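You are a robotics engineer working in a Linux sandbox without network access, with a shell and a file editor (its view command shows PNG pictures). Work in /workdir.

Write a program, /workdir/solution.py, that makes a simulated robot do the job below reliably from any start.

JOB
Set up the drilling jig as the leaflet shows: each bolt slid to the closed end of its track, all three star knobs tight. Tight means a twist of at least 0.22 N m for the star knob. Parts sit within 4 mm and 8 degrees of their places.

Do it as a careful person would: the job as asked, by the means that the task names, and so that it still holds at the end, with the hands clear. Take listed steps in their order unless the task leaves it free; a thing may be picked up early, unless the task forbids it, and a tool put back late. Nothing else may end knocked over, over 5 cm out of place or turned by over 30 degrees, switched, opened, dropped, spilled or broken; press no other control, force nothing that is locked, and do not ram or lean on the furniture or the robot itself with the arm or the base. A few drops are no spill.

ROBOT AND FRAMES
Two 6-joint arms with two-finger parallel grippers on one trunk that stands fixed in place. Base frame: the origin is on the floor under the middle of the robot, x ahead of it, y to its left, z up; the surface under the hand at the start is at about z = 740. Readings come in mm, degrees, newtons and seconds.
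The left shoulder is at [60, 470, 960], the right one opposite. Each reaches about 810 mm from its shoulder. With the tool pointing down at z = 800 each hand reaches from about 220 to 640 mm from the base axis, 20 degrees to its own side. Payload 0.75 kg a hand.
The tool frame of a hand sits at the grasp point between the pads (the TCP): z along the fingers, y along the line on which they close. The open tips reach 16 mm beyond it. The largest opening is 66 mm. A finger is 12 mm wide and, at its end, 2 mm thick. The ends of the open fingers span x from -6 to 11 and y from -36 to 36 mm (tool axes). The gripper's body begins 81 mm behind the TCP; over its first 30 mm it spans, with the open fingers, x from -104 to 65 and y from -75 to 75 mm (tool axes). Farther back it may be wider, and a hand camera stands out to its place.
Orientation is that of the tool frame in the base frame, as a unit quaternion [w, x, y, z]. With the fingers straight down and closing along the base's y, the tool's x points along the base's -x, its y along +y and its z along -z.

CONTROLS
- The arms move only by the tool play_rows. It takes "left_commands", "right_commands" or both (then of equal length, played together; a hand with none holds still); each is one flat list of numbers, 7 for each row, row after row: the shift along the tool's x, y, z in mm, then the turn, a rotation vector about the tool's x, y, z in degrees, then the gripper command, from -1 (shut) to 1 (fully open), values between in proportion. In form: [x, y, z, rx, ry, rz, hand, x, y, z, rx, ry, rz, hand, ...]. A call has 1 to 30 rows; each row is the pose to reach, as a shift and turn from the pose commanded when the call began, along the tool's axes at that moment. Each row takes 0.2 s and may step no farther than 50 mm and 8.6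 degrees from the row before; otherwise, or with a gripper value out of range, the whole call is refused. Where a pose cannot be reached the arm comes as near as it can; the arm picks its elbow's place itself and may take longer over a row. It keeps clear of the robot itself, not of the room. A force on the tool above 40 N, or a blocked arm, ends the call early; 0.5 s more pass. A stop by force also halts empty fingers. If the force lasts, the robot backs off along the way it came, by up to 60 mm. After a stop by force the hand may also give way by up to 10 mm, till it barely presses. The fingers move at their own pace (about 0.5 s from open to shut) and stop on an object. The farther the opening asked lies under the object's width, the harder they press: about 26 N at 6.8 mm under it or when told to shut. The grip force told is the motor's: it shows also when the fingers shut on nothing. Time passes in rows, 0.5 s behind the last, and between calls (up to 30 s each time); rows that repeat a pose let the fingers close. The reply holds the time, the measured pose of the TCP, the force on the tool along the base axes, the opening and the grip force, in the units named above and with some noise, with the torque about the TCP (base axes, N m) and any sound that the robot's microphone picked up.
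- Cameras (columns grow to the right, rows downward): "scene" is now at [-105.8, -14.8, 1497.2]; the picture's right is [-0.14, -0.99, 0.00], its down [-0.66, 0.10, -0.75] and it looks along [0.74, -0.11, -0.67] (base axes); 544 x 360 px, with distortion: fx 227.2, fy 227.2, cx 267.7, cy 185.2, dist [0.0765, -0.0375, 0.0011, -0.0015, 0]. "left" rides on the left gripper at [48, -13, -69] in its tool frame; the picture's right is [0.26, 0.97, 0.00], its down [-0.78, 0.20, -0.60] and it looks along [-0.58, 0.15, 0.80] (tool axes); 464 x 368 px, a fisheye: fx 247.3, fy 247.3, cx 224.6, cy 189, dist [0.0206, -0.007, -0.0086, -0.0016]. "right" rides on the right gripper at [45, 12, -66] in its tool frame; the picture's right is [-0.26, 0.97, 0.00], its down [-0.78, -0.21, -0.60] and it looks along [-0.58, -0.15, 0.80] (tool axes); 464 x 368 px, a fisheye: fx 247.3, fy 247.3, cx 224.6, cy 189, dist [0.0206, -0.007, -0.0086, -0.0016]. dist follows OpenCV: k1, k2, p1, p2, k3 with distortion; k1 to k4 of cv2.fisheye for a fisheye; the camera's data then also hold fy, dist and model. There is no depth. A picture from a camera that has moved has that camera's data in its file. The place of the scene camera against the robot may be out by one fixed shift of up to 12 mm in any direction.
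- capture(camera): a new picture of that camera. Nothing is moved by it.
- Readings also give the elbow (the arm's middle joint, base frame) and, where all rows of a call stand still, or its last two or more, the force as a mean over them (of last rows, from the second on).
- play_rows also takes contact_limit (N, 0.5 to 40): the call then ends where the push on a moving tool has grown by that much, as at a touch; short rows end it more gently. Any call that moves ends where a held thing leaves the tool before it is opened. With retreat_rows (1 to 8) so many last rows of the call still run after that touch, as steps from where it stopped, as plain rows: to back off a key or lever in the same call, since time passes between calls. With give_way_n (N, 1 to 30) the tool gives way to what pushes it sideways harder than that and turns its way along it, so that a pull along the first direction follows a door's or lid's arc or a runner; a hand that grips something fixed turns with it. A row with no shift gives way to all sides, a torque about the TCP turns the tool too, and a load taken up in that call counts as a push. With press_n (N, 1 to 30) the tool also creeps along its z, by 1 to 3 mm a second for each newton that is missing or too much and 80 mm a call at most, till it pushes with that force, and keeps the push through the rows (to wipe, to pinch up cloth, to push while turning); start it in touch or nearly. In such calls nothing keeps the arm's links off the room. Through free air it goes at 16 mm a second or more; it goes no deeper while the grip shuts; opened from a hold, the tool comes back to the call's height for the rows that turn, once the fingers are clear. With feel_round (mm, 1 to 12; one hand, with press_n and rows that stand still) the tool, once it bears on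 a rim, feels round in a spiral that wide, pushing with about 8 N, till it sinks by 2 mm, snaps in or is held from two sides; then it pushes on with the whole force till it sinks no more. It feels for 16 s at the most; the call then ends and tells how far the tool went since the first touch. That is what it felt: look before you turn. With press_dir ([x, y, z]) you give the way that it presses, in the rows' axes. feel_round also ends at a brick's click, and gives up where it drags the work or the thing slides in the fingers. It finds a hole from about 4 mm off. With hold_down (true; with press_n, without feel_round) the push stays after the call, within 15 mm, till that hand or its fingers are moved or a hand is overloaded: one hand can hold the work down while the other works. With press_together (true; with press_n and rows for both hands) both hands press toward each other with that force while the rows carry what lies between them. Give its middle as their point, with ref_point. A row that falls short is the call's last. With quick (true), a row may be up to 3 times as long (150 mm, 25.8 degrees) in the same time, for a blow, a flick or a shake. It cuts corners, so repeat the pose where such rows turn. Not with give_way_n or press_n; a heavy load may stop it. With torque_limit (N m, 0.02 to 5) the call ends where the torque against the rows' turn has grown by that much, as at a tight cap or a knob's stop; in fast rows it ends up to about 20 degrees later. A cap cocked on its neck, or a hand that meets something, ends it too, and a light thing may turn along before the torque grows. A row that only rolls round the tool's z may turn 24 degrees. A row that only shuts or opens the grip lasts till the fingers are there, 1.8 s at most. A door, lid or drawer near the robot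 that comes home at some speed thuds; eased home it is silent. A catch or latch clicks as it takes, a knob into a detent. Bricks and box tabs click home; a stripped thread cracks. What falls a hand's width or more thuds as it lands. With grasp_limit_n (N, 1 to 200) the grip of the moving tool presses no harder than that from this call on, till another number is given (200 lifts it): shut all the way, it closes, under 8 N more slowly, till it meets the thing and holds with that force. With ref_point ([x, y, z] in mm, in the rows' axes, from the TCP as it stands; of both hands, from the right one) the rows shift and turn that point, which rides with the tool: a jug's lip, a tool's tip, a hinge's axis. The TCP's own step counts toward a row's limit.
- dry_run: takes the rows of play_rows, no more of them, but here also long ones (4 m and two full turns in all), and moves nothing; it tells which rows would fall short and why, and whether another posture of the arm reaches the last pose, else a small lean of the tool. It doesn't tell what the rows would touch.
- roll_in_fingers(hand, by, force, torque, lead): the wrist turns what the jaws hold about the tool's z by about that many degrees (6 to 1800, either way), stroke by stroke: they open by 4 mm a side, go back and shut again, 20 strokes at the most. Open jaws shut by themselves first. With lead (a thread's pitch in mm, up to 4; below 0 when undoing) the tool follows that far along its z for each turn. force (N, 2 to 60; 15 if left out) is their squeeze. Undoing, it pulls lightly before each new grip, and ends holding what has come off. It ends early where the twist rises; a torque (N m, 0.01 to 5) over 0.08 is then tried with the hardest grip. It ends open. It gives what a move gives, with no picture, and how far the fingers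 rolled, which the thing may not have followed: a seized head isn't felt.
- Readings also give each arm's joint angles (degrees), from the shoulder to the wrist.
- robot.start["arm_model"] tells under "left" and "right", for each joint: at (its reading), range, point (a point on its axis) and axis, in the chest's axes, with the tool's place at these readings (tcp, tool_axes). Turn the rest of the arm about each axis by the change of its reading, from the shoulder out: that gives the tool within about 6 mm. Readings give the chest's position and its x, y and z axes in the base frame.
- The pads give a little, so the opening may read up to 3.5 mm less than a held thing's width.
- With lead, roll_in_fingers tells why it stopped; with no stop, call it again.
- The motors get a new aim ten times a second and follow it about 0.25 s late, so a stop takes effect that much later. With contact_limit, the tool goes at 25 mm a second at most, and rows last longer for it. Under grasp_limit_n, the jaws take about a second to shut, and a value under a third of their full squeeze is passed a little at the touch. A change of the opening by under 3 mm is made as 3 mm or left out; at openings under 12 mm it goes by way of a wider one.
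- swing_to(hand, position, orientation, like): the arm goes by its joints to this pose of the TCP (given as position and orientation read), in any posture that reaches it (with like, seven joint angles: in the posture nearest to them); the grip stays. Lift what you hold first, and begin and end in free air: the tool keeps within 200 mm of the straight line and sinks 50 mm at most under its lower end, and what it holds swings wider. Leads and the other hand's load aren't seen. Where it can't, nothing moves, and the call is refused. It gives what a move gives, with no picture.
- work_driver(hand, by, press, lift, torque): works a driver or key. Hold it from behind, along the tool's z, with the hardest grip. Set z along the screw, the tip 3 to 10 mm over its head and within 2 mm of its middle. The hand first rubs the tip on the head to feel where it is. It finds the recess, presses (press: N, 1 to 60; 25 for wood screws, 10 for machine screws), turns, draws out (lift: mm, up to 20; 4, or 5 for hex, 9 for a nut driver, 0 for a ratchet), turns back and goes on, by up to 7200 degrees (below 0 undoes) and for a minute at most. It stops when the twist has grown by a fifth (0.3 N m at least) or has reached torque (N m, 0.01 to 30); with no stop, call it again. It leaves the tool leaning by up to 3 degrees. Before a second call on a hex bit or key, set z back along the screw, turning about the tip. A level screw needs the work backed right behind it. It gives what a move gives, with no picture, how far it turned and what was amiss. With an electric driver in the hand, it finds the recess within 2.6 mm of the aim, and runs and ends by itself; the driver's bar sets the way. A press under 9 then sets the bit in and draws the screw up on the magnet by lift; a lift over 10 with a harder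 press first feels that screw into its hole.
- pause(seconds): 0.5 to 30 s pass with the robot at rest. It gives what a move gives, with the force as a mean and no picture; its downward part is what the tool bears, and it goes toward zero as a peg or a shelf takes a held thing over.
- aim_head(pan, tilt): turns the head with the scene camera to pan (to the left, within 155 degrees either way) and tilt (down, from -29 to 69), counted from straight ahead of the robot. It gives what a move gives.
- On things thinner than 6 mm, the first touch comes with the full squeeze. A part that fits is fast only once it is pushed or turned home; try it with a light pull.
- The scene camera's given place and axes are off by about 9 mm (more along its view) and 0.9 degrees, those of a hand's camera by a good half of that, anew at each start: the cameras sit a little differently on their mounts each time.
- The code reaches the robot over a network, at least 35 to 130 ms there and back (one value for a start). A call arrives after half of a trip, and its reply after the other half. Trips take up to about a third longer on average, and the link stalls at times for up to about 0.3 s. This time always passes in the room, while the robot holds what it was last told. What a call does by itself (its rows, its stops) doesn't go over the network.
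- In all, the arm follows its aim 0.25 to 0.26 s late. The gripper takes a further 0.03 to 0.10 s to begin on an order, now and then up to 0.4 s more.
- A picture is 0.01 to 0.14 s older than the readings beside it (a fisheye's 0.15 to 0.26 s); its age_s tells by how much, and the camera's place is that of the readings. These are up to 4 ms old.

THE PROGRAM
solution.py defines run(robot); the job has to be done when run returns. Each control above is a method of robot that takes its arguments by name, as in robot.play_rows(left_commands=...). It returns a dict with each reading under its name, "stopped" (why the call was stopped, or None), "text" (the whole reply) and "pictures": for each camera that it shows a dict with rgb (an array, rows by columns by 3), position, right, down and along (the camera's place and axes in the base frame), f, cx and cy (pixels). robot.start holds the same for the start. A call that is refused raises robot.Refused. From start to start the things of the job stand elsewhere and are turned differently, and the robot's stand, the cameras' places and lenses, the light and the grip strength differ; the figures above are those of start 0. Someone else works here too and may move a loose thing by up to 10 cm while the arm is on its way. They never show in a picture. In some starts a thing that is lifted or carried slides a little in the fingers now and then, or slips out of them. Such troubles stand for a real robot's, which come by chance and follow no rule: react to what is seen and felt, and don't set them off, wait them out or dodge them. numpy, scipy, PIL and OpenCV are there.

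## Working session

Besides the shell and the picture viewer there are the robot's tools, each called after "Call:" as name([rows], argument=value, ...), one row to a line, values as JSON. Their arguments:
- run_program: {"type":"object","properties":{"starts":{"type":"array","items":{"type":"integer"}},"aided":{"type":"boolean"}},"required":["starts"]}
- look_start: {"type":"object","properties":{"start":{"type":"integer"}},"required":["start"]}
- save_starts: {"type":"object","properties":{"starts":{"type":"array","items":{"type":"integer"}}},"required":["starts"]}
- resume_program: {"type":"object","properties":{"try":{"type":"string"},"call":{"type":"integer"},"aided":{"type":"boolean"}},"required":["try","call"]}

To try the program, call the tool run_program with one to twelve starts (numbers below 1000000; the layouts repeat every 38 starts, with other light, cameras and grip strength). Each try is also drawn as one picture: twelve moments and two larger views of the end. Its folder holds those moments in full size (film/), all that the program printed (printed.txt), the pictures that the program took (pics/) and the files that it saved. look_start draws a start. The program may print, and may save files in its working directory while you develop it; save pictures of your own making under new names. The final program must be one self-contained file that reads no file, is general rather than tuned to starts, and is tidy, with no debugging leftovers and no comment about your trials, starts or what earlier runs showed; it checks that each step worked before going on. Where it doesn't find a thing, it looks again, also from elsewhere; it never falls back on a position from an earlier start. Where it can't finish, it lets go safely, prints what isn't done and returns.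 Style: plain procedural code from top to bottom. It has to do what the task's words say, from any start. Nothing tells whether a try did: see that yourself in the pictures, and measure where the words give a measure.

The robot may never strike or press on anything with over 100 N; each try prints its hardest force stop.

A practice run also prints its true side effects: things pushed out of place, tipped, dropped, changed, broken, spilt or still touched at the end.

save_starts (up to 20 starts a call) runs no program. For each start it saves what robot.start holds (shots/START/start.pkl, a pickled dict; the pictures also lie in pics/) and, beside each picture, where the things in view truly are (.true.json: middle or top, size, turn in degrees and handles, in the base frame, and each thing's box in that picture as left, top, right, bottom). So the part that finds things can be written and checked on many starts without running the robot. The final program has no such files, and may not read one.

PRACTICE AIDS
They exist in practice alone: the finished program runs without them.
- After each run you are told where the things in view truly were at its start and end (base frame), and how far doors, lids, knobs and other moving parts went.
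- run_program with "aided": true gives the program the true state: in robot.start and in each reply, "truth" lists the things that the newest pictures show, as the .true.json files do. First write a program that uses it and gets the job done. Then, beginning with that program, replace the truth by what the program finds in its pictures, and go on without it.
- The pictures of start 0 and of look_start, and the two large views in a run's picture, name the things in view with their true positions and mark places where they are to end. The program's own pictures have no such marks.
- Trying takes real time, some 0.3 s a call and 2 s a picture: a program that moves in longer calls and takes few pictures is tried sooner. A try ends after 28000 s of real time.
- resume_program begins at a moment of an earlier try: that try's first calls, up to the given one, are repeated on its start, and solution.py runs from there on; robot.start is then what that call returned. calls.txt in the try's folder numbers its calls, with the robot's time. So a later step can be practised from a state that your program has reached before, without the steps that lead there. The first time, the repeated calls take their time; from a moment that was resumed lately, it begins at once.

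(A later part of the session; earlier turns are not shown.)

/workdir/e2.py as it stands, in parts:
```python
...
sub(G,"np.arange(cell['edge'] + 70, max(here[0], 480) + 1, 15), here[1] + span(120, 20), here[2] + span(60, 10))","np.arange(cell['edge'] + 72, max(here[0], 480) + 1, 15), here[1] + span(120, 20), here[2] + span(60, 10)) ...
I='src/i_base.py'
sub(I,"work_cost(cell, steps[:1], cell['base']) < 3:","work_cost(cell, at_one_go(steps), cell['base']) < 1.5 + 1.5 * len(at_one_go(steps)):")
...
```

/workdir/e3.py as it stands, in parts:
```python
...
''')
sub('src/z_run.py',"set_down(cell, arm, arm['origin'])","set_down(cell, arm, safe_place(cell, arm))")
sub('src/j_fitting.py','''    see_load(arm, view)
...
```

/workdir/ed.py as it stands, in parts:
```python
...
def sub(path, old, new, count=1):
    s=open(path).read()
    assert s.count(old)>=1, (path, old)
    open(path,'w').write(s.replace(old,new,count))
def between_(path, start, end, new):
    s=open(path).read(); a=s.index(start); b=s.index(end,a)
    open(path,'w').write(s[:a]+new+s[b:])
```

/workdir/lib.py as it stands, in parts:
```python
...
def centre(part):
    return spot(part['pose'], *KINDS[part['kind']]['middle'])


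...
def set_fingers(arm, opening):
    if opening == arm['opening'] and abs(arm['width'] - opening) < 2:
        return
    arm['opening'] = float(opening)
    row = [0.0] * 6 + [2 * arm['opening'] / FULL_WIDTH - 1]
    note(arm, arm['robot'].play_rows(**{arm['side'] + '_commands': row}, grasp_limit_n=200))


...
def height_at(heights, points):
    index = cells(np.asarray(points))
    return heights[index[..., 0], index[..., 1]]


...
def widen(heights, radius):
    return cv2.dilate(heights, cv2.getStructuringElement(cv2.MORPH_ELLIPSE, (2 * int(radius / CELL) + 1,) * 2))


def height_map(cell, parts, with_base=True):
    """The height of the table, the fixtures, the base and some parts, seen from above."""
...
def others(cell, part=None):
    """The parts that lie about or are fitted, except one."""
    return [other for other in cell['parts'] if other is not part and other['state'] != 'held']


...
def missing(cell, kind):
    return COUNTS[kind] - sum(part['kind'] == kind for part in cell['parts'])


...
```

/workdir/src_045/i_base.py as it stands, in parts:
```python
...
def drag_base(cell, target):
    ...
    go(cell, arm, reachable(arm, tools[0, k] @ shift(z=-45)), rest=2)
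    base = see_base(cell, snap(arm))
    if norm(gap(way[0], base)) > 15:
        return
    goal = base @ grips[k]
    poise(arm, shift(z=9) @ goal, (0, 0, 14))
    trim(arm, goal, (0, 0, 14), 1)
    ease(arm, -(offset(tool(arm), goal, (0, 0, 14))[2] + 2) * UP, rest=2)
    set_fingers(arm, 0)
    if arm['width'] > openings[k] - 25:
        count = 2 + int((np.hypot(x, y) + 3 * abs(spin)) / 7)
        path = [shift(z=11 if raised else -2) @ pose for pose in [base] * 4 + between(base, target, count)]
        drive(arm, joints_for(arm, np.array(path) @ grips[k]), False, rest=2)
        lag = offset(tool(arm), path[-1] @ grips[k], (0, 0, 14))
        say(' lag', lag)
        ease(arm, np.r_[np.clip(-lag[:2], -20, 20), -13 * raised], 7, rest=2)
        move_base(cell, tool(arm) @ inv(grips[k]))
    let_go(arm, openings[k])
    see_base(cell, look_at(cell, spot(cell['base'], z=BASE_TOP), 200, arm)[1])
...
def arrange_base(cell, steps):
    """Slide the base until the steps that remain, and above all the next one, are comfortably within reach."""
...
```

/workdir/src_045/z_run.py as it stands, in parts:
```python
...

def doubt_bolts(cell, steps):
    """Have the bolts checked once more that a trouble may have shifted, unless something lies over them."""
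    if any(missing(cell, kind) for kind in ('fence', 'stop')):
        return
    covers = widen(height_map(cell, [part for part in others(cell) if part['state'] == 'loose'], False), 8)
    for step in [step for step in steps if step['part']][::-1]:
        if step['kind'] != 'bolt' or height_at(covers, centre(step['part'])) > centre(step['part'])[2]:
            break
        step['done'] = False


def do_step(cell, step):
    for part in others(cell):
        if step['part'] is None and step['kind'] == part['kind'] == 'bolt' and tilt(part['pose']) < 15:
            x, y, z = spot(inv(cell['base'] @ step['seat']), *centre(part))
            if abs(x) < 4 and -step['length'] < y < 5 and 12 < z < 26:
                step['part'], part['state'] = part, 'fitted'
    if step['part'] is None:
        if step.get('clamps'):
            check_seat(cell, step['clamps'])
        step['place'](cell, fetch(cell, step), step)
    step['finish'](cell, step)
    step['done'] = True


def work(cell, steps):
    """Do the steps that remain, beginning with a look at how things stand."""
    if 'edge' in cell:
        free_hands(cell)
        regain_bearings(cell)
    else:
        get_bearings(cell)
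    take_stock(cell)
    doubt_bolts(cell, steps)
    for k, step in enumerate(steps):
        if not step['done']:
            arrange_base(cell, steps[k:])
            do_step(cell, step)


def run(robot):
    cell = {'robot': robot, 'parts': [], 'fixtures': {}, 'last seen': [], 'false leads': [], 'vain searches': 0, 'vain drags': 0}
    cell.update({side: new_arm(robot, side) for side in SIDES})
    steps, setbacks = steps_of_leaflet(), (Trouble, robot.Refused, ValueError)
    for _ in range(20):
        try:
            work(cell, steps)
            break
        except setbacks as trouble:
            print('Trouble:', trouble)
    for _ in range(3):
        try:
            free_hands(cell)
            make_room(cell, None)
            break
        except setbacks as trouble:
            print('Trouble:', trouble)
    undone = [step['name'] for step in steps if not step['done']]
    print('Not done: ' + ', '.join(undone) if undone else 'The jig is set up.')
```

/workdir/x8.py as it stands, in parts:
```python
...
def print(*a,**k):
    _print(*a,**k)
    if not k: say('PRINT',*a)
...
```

```bash
cd /workdir && cat > e47.py <<'EOF'
from ed import *
between_('src/z_run.py', 'def doubt_bolts', 'def do_step', '')
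sub('src/z_run.py', """    step['finish'](cell, step)
    step['done'] = True

""", """    step['finish'](cell, step)
    step.update(done=True, jolts=cell['jolts'])


def check_bolts(cell, steps):
    \"\"\"Check the latest bolts once more if a jolt may have shifted them, unless something lies over them.\"\"\"
    if any(missing(cell, kind) for kind in ('fence', 'stop')):
        return
    covers = widen(height_map(cell, [part for part in others(cell) if part['state'] == 'loose'], False), 8)
    for step in steps[::-1]:
        if step['kind'] != 'bolt' or height_at(covers, centre(step['part'])) > centre(step['part'])[2]:
            break
        if step['jolts'] < cell['jolts']:
            step['done'] = False
            do_step(cell, step)

""")
sub('src/z_run.py', """    doubt_bolts(cell, steps)
""", "")
sub('src/z_run.py', """            arrange_base(cell, steps[k:])
""", """            arrange_base(cell, steps[k:])
            if step['kind'] in ('fence', 'stop') and step['part'] is None:
                check_bolts(cell, steps[:k])
""")
sub('src/z_run.py', """'false leads': [], 'vain searches': 0, 'vain drags': 0}""", """'false leads': [],
            'vain searches': 0, 'vain drags': 0, 'jolts': 0}""")
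sub('src/z_run.py', """            print('Trouble:', trouble)
    for _ in range(3):""", """            print('Trouble:', trouble)
            cell['jolts'] += 1
    for _ in range(3):""")
sub('src/i_base.py', """    set_fingers(arm, 0)
    if arm['width'] > openings[k] - 25:""", """    set_fingers(arm, 0)
    cell['jolts'] += 1
    if arm['width'] > openings[k] - 25:""")
EOF
cat ed.py; python e47.py && sed -n 45,125p src/z_run.py; cat x8.py; cat build.py
```

```text
import re
def sub(path, old, new, count=1):
    s=open(path).read()
    assert s.count(old)>=1, (path, old)
    open(path,'w').write(s.replace(old,new,count))
def between_(path, start, end, new):
    s=open(path).read(); a=s.index(start); b=s.index(end,a)
    open(path,'w').write(s[:a]+new+s[b:])
        make_room(cell, None)
        move_base(cell, in_scene(look_over(cell), BASE, spot(cell['base']), heading(cell['base']) + span(60, 6))['pose'])
        see_jig(cell, look_at(cell, spot(cell['base'], z=BASE_TOP), 200)[1])


def do_step(cell, step):
    for part in others(cell):
        if step['part'] is None and step['kind'] == part['kind'] == 'bolt' and tilt(part['pose']) < 15:
            x, y, z = spot(inv(cell['base'] @ step['seat']), *centre(part))
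            if abs(x) < 4 and -step['length'] < y < 5 and 12 < z < 26:
                step['part'], part['state'] = part, 'fitted'
    if step['part'] is None:
        if step.get('clamps'):
            check_seat(cell, step['clamps'])
        step['place'](cell, fetch(cell, step), step)
    step['finish'](cell, step)
    step.update(done=True, jolts=cell['jolts'])


def check_bolts(cell, steps):
    """Check the latest bolts once more if a jolt may have shifted them, unless something lies over them."""
    if any(missing(cell, kind) for kind in ('fence', 'stop')):
        return
    covers = widen(height_map(cell, [part for part in others(cell) if part['state'] == 'loose'], False), 8)
    for step in steps[::-1]:
        if step['kind'] != 'bolt' or height_at(covers, centre(step['part'])) > centre(step['part'])[2]:
            break
        if step['jolts'] < cell['jolts']:
            step['done'] = False
            do_step(cell, step)


def work(cell, steps):
    """Do the steps that remain, beginning with a look at how things stand."""
    if 'edge' in cell:
        free_hands(cell)
        regain_bearings(cell)
    else:
        get_bearings(cell)
    take_stock(cell)
    for k, step in enumerate(steps):
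        if not step['done']:
            arrange_base(cell, steps[k:])
            if step['kind'] in ('fence', 'stop') and step['part'] is None:
                check_bolts(cell, steps[:k])
            do_step(cell, step)


def run(robot):
    cell = {'robot': robot, 'parts': [], 'fixtures': {}, 'last seen': [], 'false leads': [],
            'vain searches': 0, 'vain drags': 0, 'jolts': 0}
    cell.update({side: new_arm(robot, side) for side in SIDES})
    steps, setbacks = steps_of_leaflet(), (Trouble, robot.Refused, ValueError)
    for _ in range(20):
        try:
            work(cell, steps)
            break
        except setbacks as trouble:
            print('Trouble:', trouble)
            cell['jolts'] += 1
    for _ in range(3):
        try:
            free_hands(cell)
            make_room(cell, None)
            break
        except setbacks as trouble:
            print('Trouble:', trouble)
    undone = [step['name'] for step in steps if not step['done']]
    print('Not done: ' + ', '.join(undone) if undone else 'The jig is set up.')
def rel_truth(cell):
    b=true_of('jig base',spot(cell['base']))
    if not b: return
    for flip in (0,180):
        B=flat(*b['centre'][:2],b['yaw']+flip)
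        if abs(wrap(heading(B)-heading(cell['base'])))<90: break
    say('   true',*['%s %s %d %d;'%(t['name'].split()[1],np.round(p).astype(int),round(wrap(t['yaw']-heading(B))),t['tilt']) for t in DEV['truth'] for p in [spot(inv(B),*t['centre'])] if t['name'] in NAMES.values() and abs(p[0])<170 and abs(p[1])<130])
def _d0(cell,step): checkpoint(cell,'%d'%DEV['n']); say('STEP',step['name'])
spy('do_step',lambda r,m,cell,step: rel_truth(cell),_d0)
def _f(r,m,cell,step): checkpoint(cell,'%d'%DEV['n'])
spy('fetch',_f)
def _su(r,m,cell,arm,step):
    tb=true_of('track bolt',spot(tool(arm))); tB=true_of('jig base',spot(cell['base']))
    if tb and tB: say(' yerr',wrap(tb['yaw']-tB['yaw']-heading(inv(cell['base'])@tool(arm)@inv(arm['grip'])),90),'tilt',tb['tilt'],'at',spot(inv(arm['grip']),z=15),'lean',180-tilt(tool(arm)),'elbow',arm['q'][2],'head',heading(inv(cell['base'])@tool(arm)))
spy('stand_up',_su)
_print=print
def print(*a,**k):
    _print(*a,**k)
    if not k: say('PRINT',*a)
_work=work
def work(cell,steps):
    cell['steps']=steps
    try: _work(cell,steps)
    except Trouble: raise
    except Exception: say('CRASH',traceback.format_exc()); raise
    say('cpu',time.process_time()-DEV['t0'])
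_run=run
def run(robot): _run(Logged(robot))
import sys,glob,re
s=''.join(open(f).read() for f in sorted(glob.glob('/workdir/src/[a-z]_*.py')))
open('/workdir/lib.py','w').write(s)
def tidy(s):
    return ''.join(l for l in s.splitlines(True) if not re.match(r"\s*(say\(|overlay\(|log = \[\]|log\.append|if .*: say\()",l))
open('/workdir/final.py','w').write(tidy(s))
if len(sys.argv)>1:
    if sys.argv[1]!='final': s+=''.join(open(f).read()+'\n' for f in ['/workdir/devtail.py']+sys.argv[1:])
    else: s=tidy(s)
    open('/workdir/solution.py','w').write(s); compile(s,'solution.py','exec')
```

```bash
cd /workdir && python build.py final && python unused.py; wc solution.py; grep -n -i "say(\|overlay\|DEV\|truth\|debug" solution.py | head; awk 'length>140' solution.py | wc -l
```

```text
unused local sweep score
undefined []
longest lines [144, 139, 136, 135, 134, 134, 134, 134, 133, 133]
  2442  15754 119721 solution.py
472:def develop(picture, eye):
877:    view = develop(picture, None if arm['mount'] is None else tool(arm) @ arm['mount'])
920:    return develop(picture, given_place(picture))
1
```

Call:
run_program(starts=[3000,3001,3002,3003,3004,3005,3006,3007,3008,3009,3010,3011])

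```text
start 3000: the program ran to its end; ended at 1315 s after 803 calls; force stops 0; side effects: none; picture: runs/047_start3000/film.png
truly, at the start (base frame, mm): jig base middle [574.0, 45.0, 753.0], turned 90.0 degrees; backing insert middle [380.0, -263.0, 754.0], turned -113.0 degrees; jig fence middle [500.0, -169.0, 765.0], turned -180.0 degrees; fence stop middle [587.0, -360.0, 751.0], turned -29.0 degrees; track bolt middle [415.0, 349.0, 769.0], turned 133.0 degrees; track bolt middle [510.0, 366.0, 769.0], turned -82.0 degrees; track bolt middle [631.0, 432.0, 760.0], turned -176.0 degrees; star knob middle [414.0, 415.0, 767.0], turned 98.0 degrees; star knob middle [480.0, 319.0, 767.0], turned 108.0 degrees; star knob middle [586.0, 423.0, 767.0], turned 95.0 degrees; knob board middle [515.0, 378.0, 744.0], turned -85.0 degrees; fence board middle [500.0, -220.0, 761.0], turned -90.0 degrees
truly, at the end (base frame, mm): jig base middle [381.0, 62.0, 753.0], turned 84.0 degrees; backing insert middle [425.0, 77.0, 760.0], turned -6.0 degrees; jig fence middle [334.0, 68.0, 782.0], turned 83.0 degrees; fence stop middle [361.0, 25.0, 792.0], turned 81.0 degrees; star knob middle [355.0, 27.0, 834.0], turned 135.0 degrees; star knob middle [325.0, 169.0, 802.0], turned -136.0 degrees; star knob middle [302.0, -29.0, 802.0], turned 137.0 degrees; knob board middle [515.0, 378.0, 744.0], turned -85.0 degrees; fence board middle [500.0, -220.0, 761.0], turned -90.0 degrees
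The jig is set up.

start 3001: the program ran to its end; ended at 1490 s after 919 calls; force stops 0; side effects: none; picture: runs/047_start3001/film.png
truly, at the start (base frame, mm): jig base middle [509.0, -36.0, 753.0], turned 171.0 degrees; backing insert middle [398.0, -368.0, 754.0], turned 179.0 degrees; jig fence middle [550.0, -269.0, 765.0], turned 180.0 degrees; fence stop middle [547.0, -422.0, 756.0], turned -2.0 degrees; track bolt middle [419.0, 283.0, 745.0], turned -12.0 degrees; track bolt middle [566.0, 212.0, 769.0], turned -91.0 degrees; track bolt middle [649.0, 196.0, 769.0], turned -129.0 degrees; star knob middle [471.0, 331.0, 758.0], turned -125.0 degrees; star knob middle [559.0, 251.0, 767.0], turned 91.0 degrees; star knob middle [651.0, 309.0, 767.0], turned -126.0 degrees; knob board middle [567.0, 249.0, 744.0], turned -91.0 degrees; fence board middle [550.0, -320.0, 761.0], turned -90.0 degrees
truly, at the end (base frame, mm): jig base middle [437.0, -76.0, 752.0], turned 174.0 degrees; backing insert middle [422.0, -32.0, 759.0], turned 84.0 degrees; jig fence middle [432.0, -123.0, 781.0], turned 174.0 degrees; fence stop middle [474.0, -95.0, 791.0], turned 174.0 degrees; track bolt middle [474.0, -102.0, 810.0], turned 78.0 degrees; star knob middle [529.0, -154.0, 802.0], turned 17.0 degrees; star knob middle [330.0, -133.0, 800.0], turned 29.0 degrees; star knob middle [474.0, -102.0, 834.0], turned -44.0 degrees; fence board middle [550.0, -320.0, 761.0], turned -90.0 degrees; knob board middle [567.0, 249.0, 744.0], turned -91.0 degrees
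The jig is set up.

start 3002: the program ran to its end; ended at 1398 s after 775 calls; force stops 0; side effects: none; picture: runs/047_start3002/film.png
truly, at the start (base frame, mm): jig base middle [531.0, -34.0, 753.0], turned 87.0 degrees; backing insert middle [409.0, -420.0, 754.0], turned -8.0 degrees; jig fence middle [483.0, -289.0, 765.0], turned -178.0 degrees; fence stop middle [511.0, -519.0, 751.0], turned -95.0 degrees; track bolt middle [440.0, 172.0, 769.0], turned -90.0 degrees; track bolt middle [515.0, 172.0, 769.0], turned -90.0 degrees; track bolt middle [590.0, 172.0, 769.0], turned -90.0 degrees; star knob middle [426.0, 297.0, 757.0], turned -13.0 degrees; star knob middle [515.0, 247.0, 767.0], turned 90.0 degrees; star knob middle [579.0, 290.0, 758.0], turned -119.0 degrees; knob board middle [515.0, 210.0, 744.0], turned -90.0 degrees; fence board middle [503.0, -375.0, 761.0], turned -92.0 degrees
truly, at the end (base frame, mm): jig base middle [378.0, -43.0, 753.0], turned 88.0 degrees; backing insert middle [420.0, -24.0, 760.0], turned 88.0 degrees; jig fence middle [330.0, -42.0, 782.0], turned 88.0 degrees; fence stop middle [361.0, -83.0, 792.0], turned 86.0 degrees; track bolt middle [354.0, -83.0, 811.0], turned 172.0 degrees; star knob middle [307.0, -141.0, 802.0], turned -72.0 degrees; star knob middle [313.0, 59.0, 802.0], turned -67.0 degrees; star knob middle [354.0, -83.0, 834.0], turned -126.0 degrees; fence board middle [503.0, -375.0, 761.0], turned -92.0 degrees; knob board middle [515.0, 210.0, 744.0], turned -90.0 degrees
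Trouble: the base was not recognised
Trouble: the right arm was stopped (stopped in row 4 (right hand): the held thing left the tool; the commanded pose is now the measured one)
The jig is set up.

start 3003: the program ran to its end; ended at 1219 s after 787 calls; force stops 0; side effects: none; picture: runs/047_start3003/film.png
truly, at the start (base frame, mm): jig base middle [555.0, 80.0, 753.0], turned -90.0 degrees; backing insert middle [445.0, -380.0, 745.0], turned 4.0 degrees; jig fence middle [500.0, -169.0, 765.0], turned -180.0 degrees; fence stop middle [516.0, -295.0, 760.0], turned 159.0 degrees; track bolt middle [411.0, 339.0, 769.0], turned -32.0 degrees; track bolt middle [456.0, 385.0, 769.0], turned 45.0 degrees; track bolt middle [590.0, 323.0, 769.0], turned -90.0 degrees; star knob middle [442.0, 292.0, 767.0], turned 83.0 degrees; star knob middle [515.0, 398.0, 767.0], turned 90.0 degrees; star knob middle [574.0, 396.0, 767.0], turned 67.0 degrees; knob board middle [515.0, 360.0, 744.0], turned -90.0 degrees; fence board middle [500.0, -220.0, 761.0], turned -90.0 degrees
truly, at the end (base frame, mm): jig base middle [390.0, 78.0, 753.0], turned -115.0 degrees; backing insert middle [344.0, 78.0, 760.0], turned 65.0 degrees; jig fence middle [433.0, 58.0, 782.0], turned -116.0 degrees; fence stop middle [421.0, 107.0, 792.0], turned -116.0 degrees; star knob middle [409.0, -42.0, 802.0], turned 90.0 degrees; star knob middle [427.0, 105.0, 834.0], turned 23.0 degrees; star knob middle [494.0, 139.0, 802.0], turned -89.0 degrees; knob board middle [515.0, 360.0, 744.0], turned -90.0 degrees; fence board middle [500.0, -220.0, 761.0], turned -90.0 degrees
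The jig is set up.

start 3004: the program ran to its end; ended at 1351 s after 848 calls; force stops 0; side effects: none; picture: runs/047_start3004/film.png
truly, at the start (base frame, mm): jig base middle [548.0, -3.0, 753.0], turned 35.0 degrees; backing insert middle [419.0, -440.0, 751.0], turned 123.0 degrees; jig fence middle [550.0, -269.0, 765.0], turned 180.0 degrees; fence stop middle [556.0, -427.0, 755.0], turned -171.0 degrees; track bolt middle [490.0, 222.0, 769.0], turned -90.0 degrees; track bolt middle [565.0, 222.0, 769.0], turned -90.0 degrees; track bolt middle [640.0, 222.0, 769.0], turned -90.0 degrees; star knob middle [407.0, 392.0, 758.0], turned 13.0 degrees; star knob middle [565.0, 298.0, 767.0], turned 90.0 degrees; star knob middle [643.0, 282.0, 767.0], turned -79.0 degrees; knob board middle [565.0, 260.0, 744.0], turned -90.0 degrees
truly, at the end (base frame, mm): jig base middle [412.0, -5.0, 753.0], turned 84.0 degrees; backing insert middle [455.0, 11.0, 761.0], turned 174.0 degrees; jig fence middle [364.0, 0.0, 781.0], turned 84.0 degrees; fence stop middle [391.0, -43.0, 791.0], turned 85.0 degrees; track bolt middle [385.0, -43.0, 810.0], turned 168.0 degrees; star knob middle [384.0, -43.0, 834.0], turned 48.0 degrees; star knob middle [354.0, 101.0, 802.0], turned 78.0 degrees; star knob middle [334.0, -98.0, 801.0], turned -134.0 degrees; fence board middle [550.0, -320.0, 761.0], turned -90.0 degrees; knob board middle [565.0, 260.0, 744.0], turned -90.0 degrees
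The jig is set up.

start 3005: the program ran to its end; ended at 1399 s after 522 calls; force stops 0; side effects: none; picture: runs/047_start3005/film.png
truly, at the start (base frame, mm): jig base middle [418.0, 74.0, 753.0], turned 84.0 degrees; backing insert middle [452.0, -295.0, 754.0], turned -114.0 degrees; jig fence middle [450.0, -169.0, 765.0], turned -180.0 degrees; fence stop middle [365.0, -377.0, 751.0], turned 97.0 degrees; track bolt middle [362.0, 458.0, 745.0], turned -90.0 degrees; track bolt middle [465.0, 323.0, 769.0], turned -90.0 degrees; track bolt middle [515.0, 322.0, 769.0], turned -113.0 degrees; star knob middle [406.0, 389.0, 767.0], turned 8.0 degrees; star knob middle [465.0, 398.0, 767.0], turned 90.0 degrees; star knob middle [540.0, 398.0, 767.0], turned 90.0 degrees; knob board middle [465.0, 360.0, 744.0], turned -90.0 degrees; fence board middle [450.0, -220.0, 761.0], turned -90.0 degrees
truly, at the end (base frame, mm): jig base middle [418.0, 74.0, 753.0], turned 84.0 degrees; backing insert middle [452.0, -295.0, 754.0], turned -114.0 degrees; jig fence middle [450.0, -169.0, 765.0], turned -180.0 degrees; fence stop middle [365.0, -377.0, 751.0], turned 97.0 degrees; track bolt middle [362.0, 458.0, 745.0], turned -90.0 degrees; track bolt middle [465.0, 323.0, 769.0], turned -90.0 degrees; track bolt middle [515.0, 322.0, 769.0], turned -113.0 degrees; star knob middle [406.0, 389.0, 767.0], turned 8.0 degrees; star knob middle [465.0, 398.0, 767.0], turned 90.0 degrees; star knob middle [540.0, 398.0, 767.0], turned 90.0 degrees; knob board middle [465.0, 360.0, 744.0], turned -90.0 degrees; fence board middle [450.0, -220.0, 761.0], turned -90.0 degrees
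Trouble: the base has been moved
Trouble: the base has been moved
Trouble: the base has been moved
Trouble: the base has been moved
Trouble: the base has been moved
Trouble: the base has been moved
Trouble: the base has been moved
Trouble: the base has been moved
Trouble: the base has been moved
Trouble: the base has been moved
Trouble: the base has been moved
Trouble: the base has been moved
Trouble: the base has been moved
Trouble: the base has been moved
Trouble: the base has been moved
Trouble: the base has been moved
Trouble: the base has been moved
Trouble: the base has been moved
Trouble: the base has been moved
Trouble: the base has been moved
Not done: the insert, the first bolt, the second bolt, the fence, the first knob, the second knob, the third bolt, the stop, the third knob

start 3006: the program ran to its end; ended at 1288 s after 803 calls; force stops 0; side effects: none; picture: runs/047_start3006/film.png
truly, at the start (base frame, mm): jig base middle [547.0, 44.0, 753.0], turned -8.0 degrees; backing insert middle [521.0, -382.0, 754.0], turned 44.0 degrees; jig fence middle [546.0, -216.0, 765.0], turned -161.0 degrees; fence stop middle [395.0, -407.0, 755.0], turned 120.0 degrees; track bolt middle [506.0, 220.0, 769.0], turned -63.0 degrees; track bolt middle [565.0, 223.0, 769.0], turned -90.0 degrees; track bolt middle [640.0, 223.0, 769.0], turned -90.0 degrees; star knob middle [471.0, 270.0, 767.0], turned 14.0 degrees; star knob middle [565.0, 298.0, 767.0], turned 90.0 degrees; star knob middle [689.0, 339.0, 758.0], turned -8.0 degrees; knob board middle [565.0, 260.0, 744.0], turned -90.0 degrees
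truly, at the end (base frame, mm): jig base middle [419.0, -4.0, 753.0], turned -89.0 degrees; backing insert middle [377.0, -25.0, 760.0], turned 91.0 degrees; jig fence middle [467.0, -3.0, 782.0], turned -89.0 degrees; fence stop middle [434.0, 36.0, 792.0], turned -88.0 degrees; star knob middle [484.0, 98.0, 802.0], turned -69.0 degrees; star knob middle [489.0, -102.0, 802.0], turned 171.0 degrees; star knob middle [441.0, 36.0, 834.0], turned 172.0 degrees; fence board middle [550.0, -320.0, 761.0], turned -90.0 degrees; knob board middle [567.0, 261.0, 744.0], turned -90.0 degrees
The jig is set up.

start 3007: the program ran to its end; ended at 1411 s after 848 calls; force stops 0; side effects: none; picture: runs/047_start3007/film.png
truly, at the start (base frame, mm): jig base middle [514.0, 125.0, 753.0], turned -177.0 degrees; backing insert middle [506.0, -381.0, 745.0], turned -83.0 degrees; jig fence middle [491.0, -170.0, 765.0], turned 179.0 degrees; fence stop middle [480.0, -273.0, 760.0], turned 99.0 degrees; track bolt middle [440.0, 322.0, 769.0], turned -90.0 degrees; track bolt middle [515.0, 322.0, 769.0], turned -90.0 degrees; track bolt middle [562.0, 320.0, 769.0], turned -116.0 degrees; star knob middle [439.0, 368.0, 767.0], turned 41.0 degrees; star knob middle [525.0, 271.0, 758.0], turned -10.0 degrees; star knob middle [590.0, 398.0, 767.0], turned 90.0 degrees; fence board middle [490.0, -220.0, 761.0], turned -91.0 degrees; knob board middle [515.0, 360.0, 744.0], turned -90.0 degrees
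truly, at the end (base frame, mm): jig base middle [419.0, 85.0, 753.0], turned -129.0 degrees; backing insert middle [374.0, 96.0, 760.0], turned 141.0 degrees; jig fence middle [457.0, 56.0, 782.0], turned -129.0 degrees; fence stop middle [457.0, 107.0, 792.0], turned -131.0 degrees; star knob middle [535.0, 121.0, 802.0], turned -160.0 degrees; star knob middle [462.0, 103.0, 834.0], turned -105.0 degrees; star knob middle [410.0, -35.0, 802.0], turned 69.0 degrees; knob board middle [515.0, 360.0, 744.0], turned -90.0 degrees; fence board middle [490.0, -220.0, 761.0], turned -91.0 degrees
The jig is set up.

start 3008: the program ran to its end; ended at 2153 s after 1335 calls; force stops 0; side effects: none; picture: runs/047_start3008/film.png
truly, at the start (base frame, mm): jig base middle [474.0, 27.0, 753.0], turned 50.0 degrees; backing insert middle [583.0, -403.0, 750.0], turned -46.0 degrees; jig fence middle [500.0, -219.0, 765.0], turned -180.0 degrees; fence stop middle [497.0, -319.0, 760.0], turned -128.0 degrees; track bolt middle [436.0, 296.0, 769.0], turned -113.0 degrees; track bolt middle [515.0, 273.0, 769.0], turned -90.0 degrees; track bolt middle [567.0, 270.0, 769.0], turned 50.0 degrees; star knob middle [455.0, 345.0, 767.0], turned 114.0 degrees; star knob middle [515.0, 348.0, 767.0], turned 90.0 degrees; star knob middle [620.0, 374.0, 767.0], turned 106.0 degrees; knob board middle [515.0, 310.0, 744.0], turned -90.0 degrees
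truly, at the end (base frame, mm): jig base middle [382.0, 124.0, 753.0], turned 73.0 degrees; backing insert middle [427.0, 131.0, 761.0], turned -17.0 degrees; jig fence middle [336.0, 139.0, 781.0], turned 73.0 degrees; fence stop middle [355.0, 92.0, 791.0], turned 72.0 degrees; star knob middle [287.0, 48.0, 801.0], turned 102.0 degrees; star knob middle [345.0, 239.0, 802.0], turned 39.0 degrees; star knob middle [347.0, 93.0, 834.0], turned 35.0 degrees; knob board middle [526.0, 333.0, 744.0], turned -99.0 degrees; fence board middle [500.0, -270.0, 761.0], turned -90.0 degrees
Trouble: the work is too far for the right arm
Trouble: the fence does not go on
Trouble: the knob is not where it was
Trouble: the knob is not where it was
Trouble: the knob is not where it was
Trouble: the bolt is not where it was
Trouble: the bolt is not where it was
Trouble: no bolt can be brought to its place
Trouble: no bolt can be brought to its place
Trouble: the right arm was stopped (stopped in row 14 (right hand): the held thing left the tool; the commanded pose is now the measured one)
The jig is set up.

start 3009: the program ran to its end; ended at 1286 s after 779 calls; force stops 0; side effects: none; picture: runs/047_start3009/film.png
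truly, at the start (base frame, mm): jig base middle [555.0, 80.0, 753.0], turned -90.0 degrees; backing insert middle [375.0, -261.0, 754.0], turned 157.0 degrees; jig fence middle [500.0, -169.0, 765.0], turned 180.0 degrees; fence stop middle [455.0, -350.0, 751.0], turned 70.0 degrees; track bolt middle [369.0, 403.0, 745.0], turned -6.0 degrees; track bolt middle [515.0, 323.0, 769.0], turned -90.0 degrees; track bolt middle [590.0, 346.0, 769.0], turned -76.0 degrees; star knob middle [427.0, 330.0, 767.0], turned -86.0 degrees; star knob middle [499.0, 385.0, 767.0], turned 134.0 degrees; star knob middle [617.0, 429.0, 767.0], turned 65.0 degrees; knob board middle [515.0, 360.0, 744.0], turned -90.0 degrees; fence board middle [500.0, -220.0, 761.0], turned -90.0 degrees
truly, at the end (base frame, mm): jig base middle [403.0, 85.0, 753.0], turned -114.0 degrees; backing insert middle [357.0, 83.0, 760.0], turned -24.0 degrees; jig fence middle [447.0, 66.0, 782.0], turned -114.0 degrees; fence stop middle [433.0, 115.0, 792.0], turned -115.0 degrees; star knob middle [505.0, 149.0, 802.0], turned 149.0 degrees; star knob middle [439.0, 113.0, 834.0], turned 110.0 degrees; star knob middle [424.0, -34.0, 802.0], turned 31.0 degrees; knob board middle [515.0, 360.0, 744.0], turned -90.0 degrees; fence board middle [500.0, -220.0, 761.0], turned -90.0 degrees
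Trouble: the knob is not where it was
The jig is set up.

start 3010: the program ran to its end; ended at 1338 s after 815 calls; force stops 0; side effects: none; picture: runs/047_start3010/film.png
truly, at the start (base frame, mm): jig base middle [555.0, 72.0, 753.0], turned -176.0 degrees; backing insert middle [554.0, -410.0, 745.0], turned -126.0 degrees; jig fence middle [550.0, -219.0, 765.0], turned -180.0 degrees; fence stop middle [435.0, -377.0, 756.0], turned -23.0 degrees; track bolt middle [496.0, 241.0, 769.0], turned -102.0 degrees; track bolt middle [565.0, 273.0, 769.0], turned -90.0 degrees; track bolt middle [640.0, 273.0, 769.0], turned -90.0 degrees; star knob middle [461.0, 337.0, 767.0], turned -26.0 degrees; star knob middle [560.0, 334.0, 767.0], turned -86.0 degrees; star knob middle [636.0, 331.0, 767.0], turned -87.0 degrees; knob board middle [565.0, 310.0, 744.0], turned -90.0 degrees; fence board middle [550.0, -270.0, 761.0], turned -90.0 degrees
truly, at the end (base frame, mm): jig base middle [435.0, 69.0, 753.0], turned -116.0 degrees; backing insert middle [389.0, 70.0, 760.0], turned 154.0 degrees; jig fence middle [478.0, 48.0, 782.0], turned -116.0 degrees; fence stop middle [467.0, 98.0, 792.0], turned -117.0 degrees; star knob middle [451.0, -50.0, 802.0], turned -3.0 degrees; star knob middle [540.0, 129.0, 802.0], turned 21.0 degrees; star knob middle [473.0, 95.0, 834.0], turned 146.0 degrees; knob board middle [564.0, 313.0, 744.0], turned -91.0 degrees; fence board middle [550.0, -270.0, 761.0], turned -90.0 degrees
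Trouble: the insert is not where it was
The jig is set up.

start 3011: the program ran to its end; ended at 1419 s after 848 calls; force stops 0; side effects: none; picture: runs/047_start3011/film.png
truly, at the start (base frame, mm): jig base middle [452.0, -85.0, 753.0], turned -92.0 degrees; backing insert middle [480.0, -478.0, 753.0], turned -117.0 degrees; jig fence middle [504.0, -320.0, 765.0], turned 176.0 degrees; fence stop middle [604.0, -464.0, 756.0], turned -3.0 degrees; track bolt middle [393.0, 235.0, 760.0], turned -92.0 degrees; track bolt middle [523.0, 191.0, 769.0], turned -180.0 degrees; track bolt middle [594.0, 169.0, 769.0], turned -94.0 degrees; star knob middle [449.0, 220.0, 767.0], turned -172.0 degrees; star knob middle [524.0, 249.0, 767.0], turned 86.0 degrees; star knob middle [598.0, 244.0, 767.0], turned 86.0 degrees; knob board middle [521.0, 211.0, 744.0], turned -94.0 degrees; fence board middle [501.0, -370.0, 761.0], turned -94.0 degrees
truly, at the end (base frame, mm): jig base middle [394.0, -84.0, 753.0], turned -68.0 degrees; backing insert middle [362.0, -118.0, 760.0], turned 112.0 degrees; jig fence middle [439.0, -66.0, 782.0], turned -68.0 degrees; fence stop middle [395.0, -42.0, 792.0], turned -68.0 degrees; track bolt middle [401.0, -38.0, 811.0], turned 19.0 degrees; star knob middle [420.0, 35.0, 802.0], turned 106.0 degrees; star knob middle [495.0, -151.0, 802.0], turned 75.0 degrees; star knob middle [401.0, -38.0, 834.0], turned -100.0 degrees; fence board middle [502.0, -371.0, 761.0], turned -94.0 degrees; knob board middle [521.0, 211.0, 744.0], turned -94.0 degrees
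Trouble: the insert has slid in the fingers
Trouble: the stop has slid in the fingers
The jig is set up.
```

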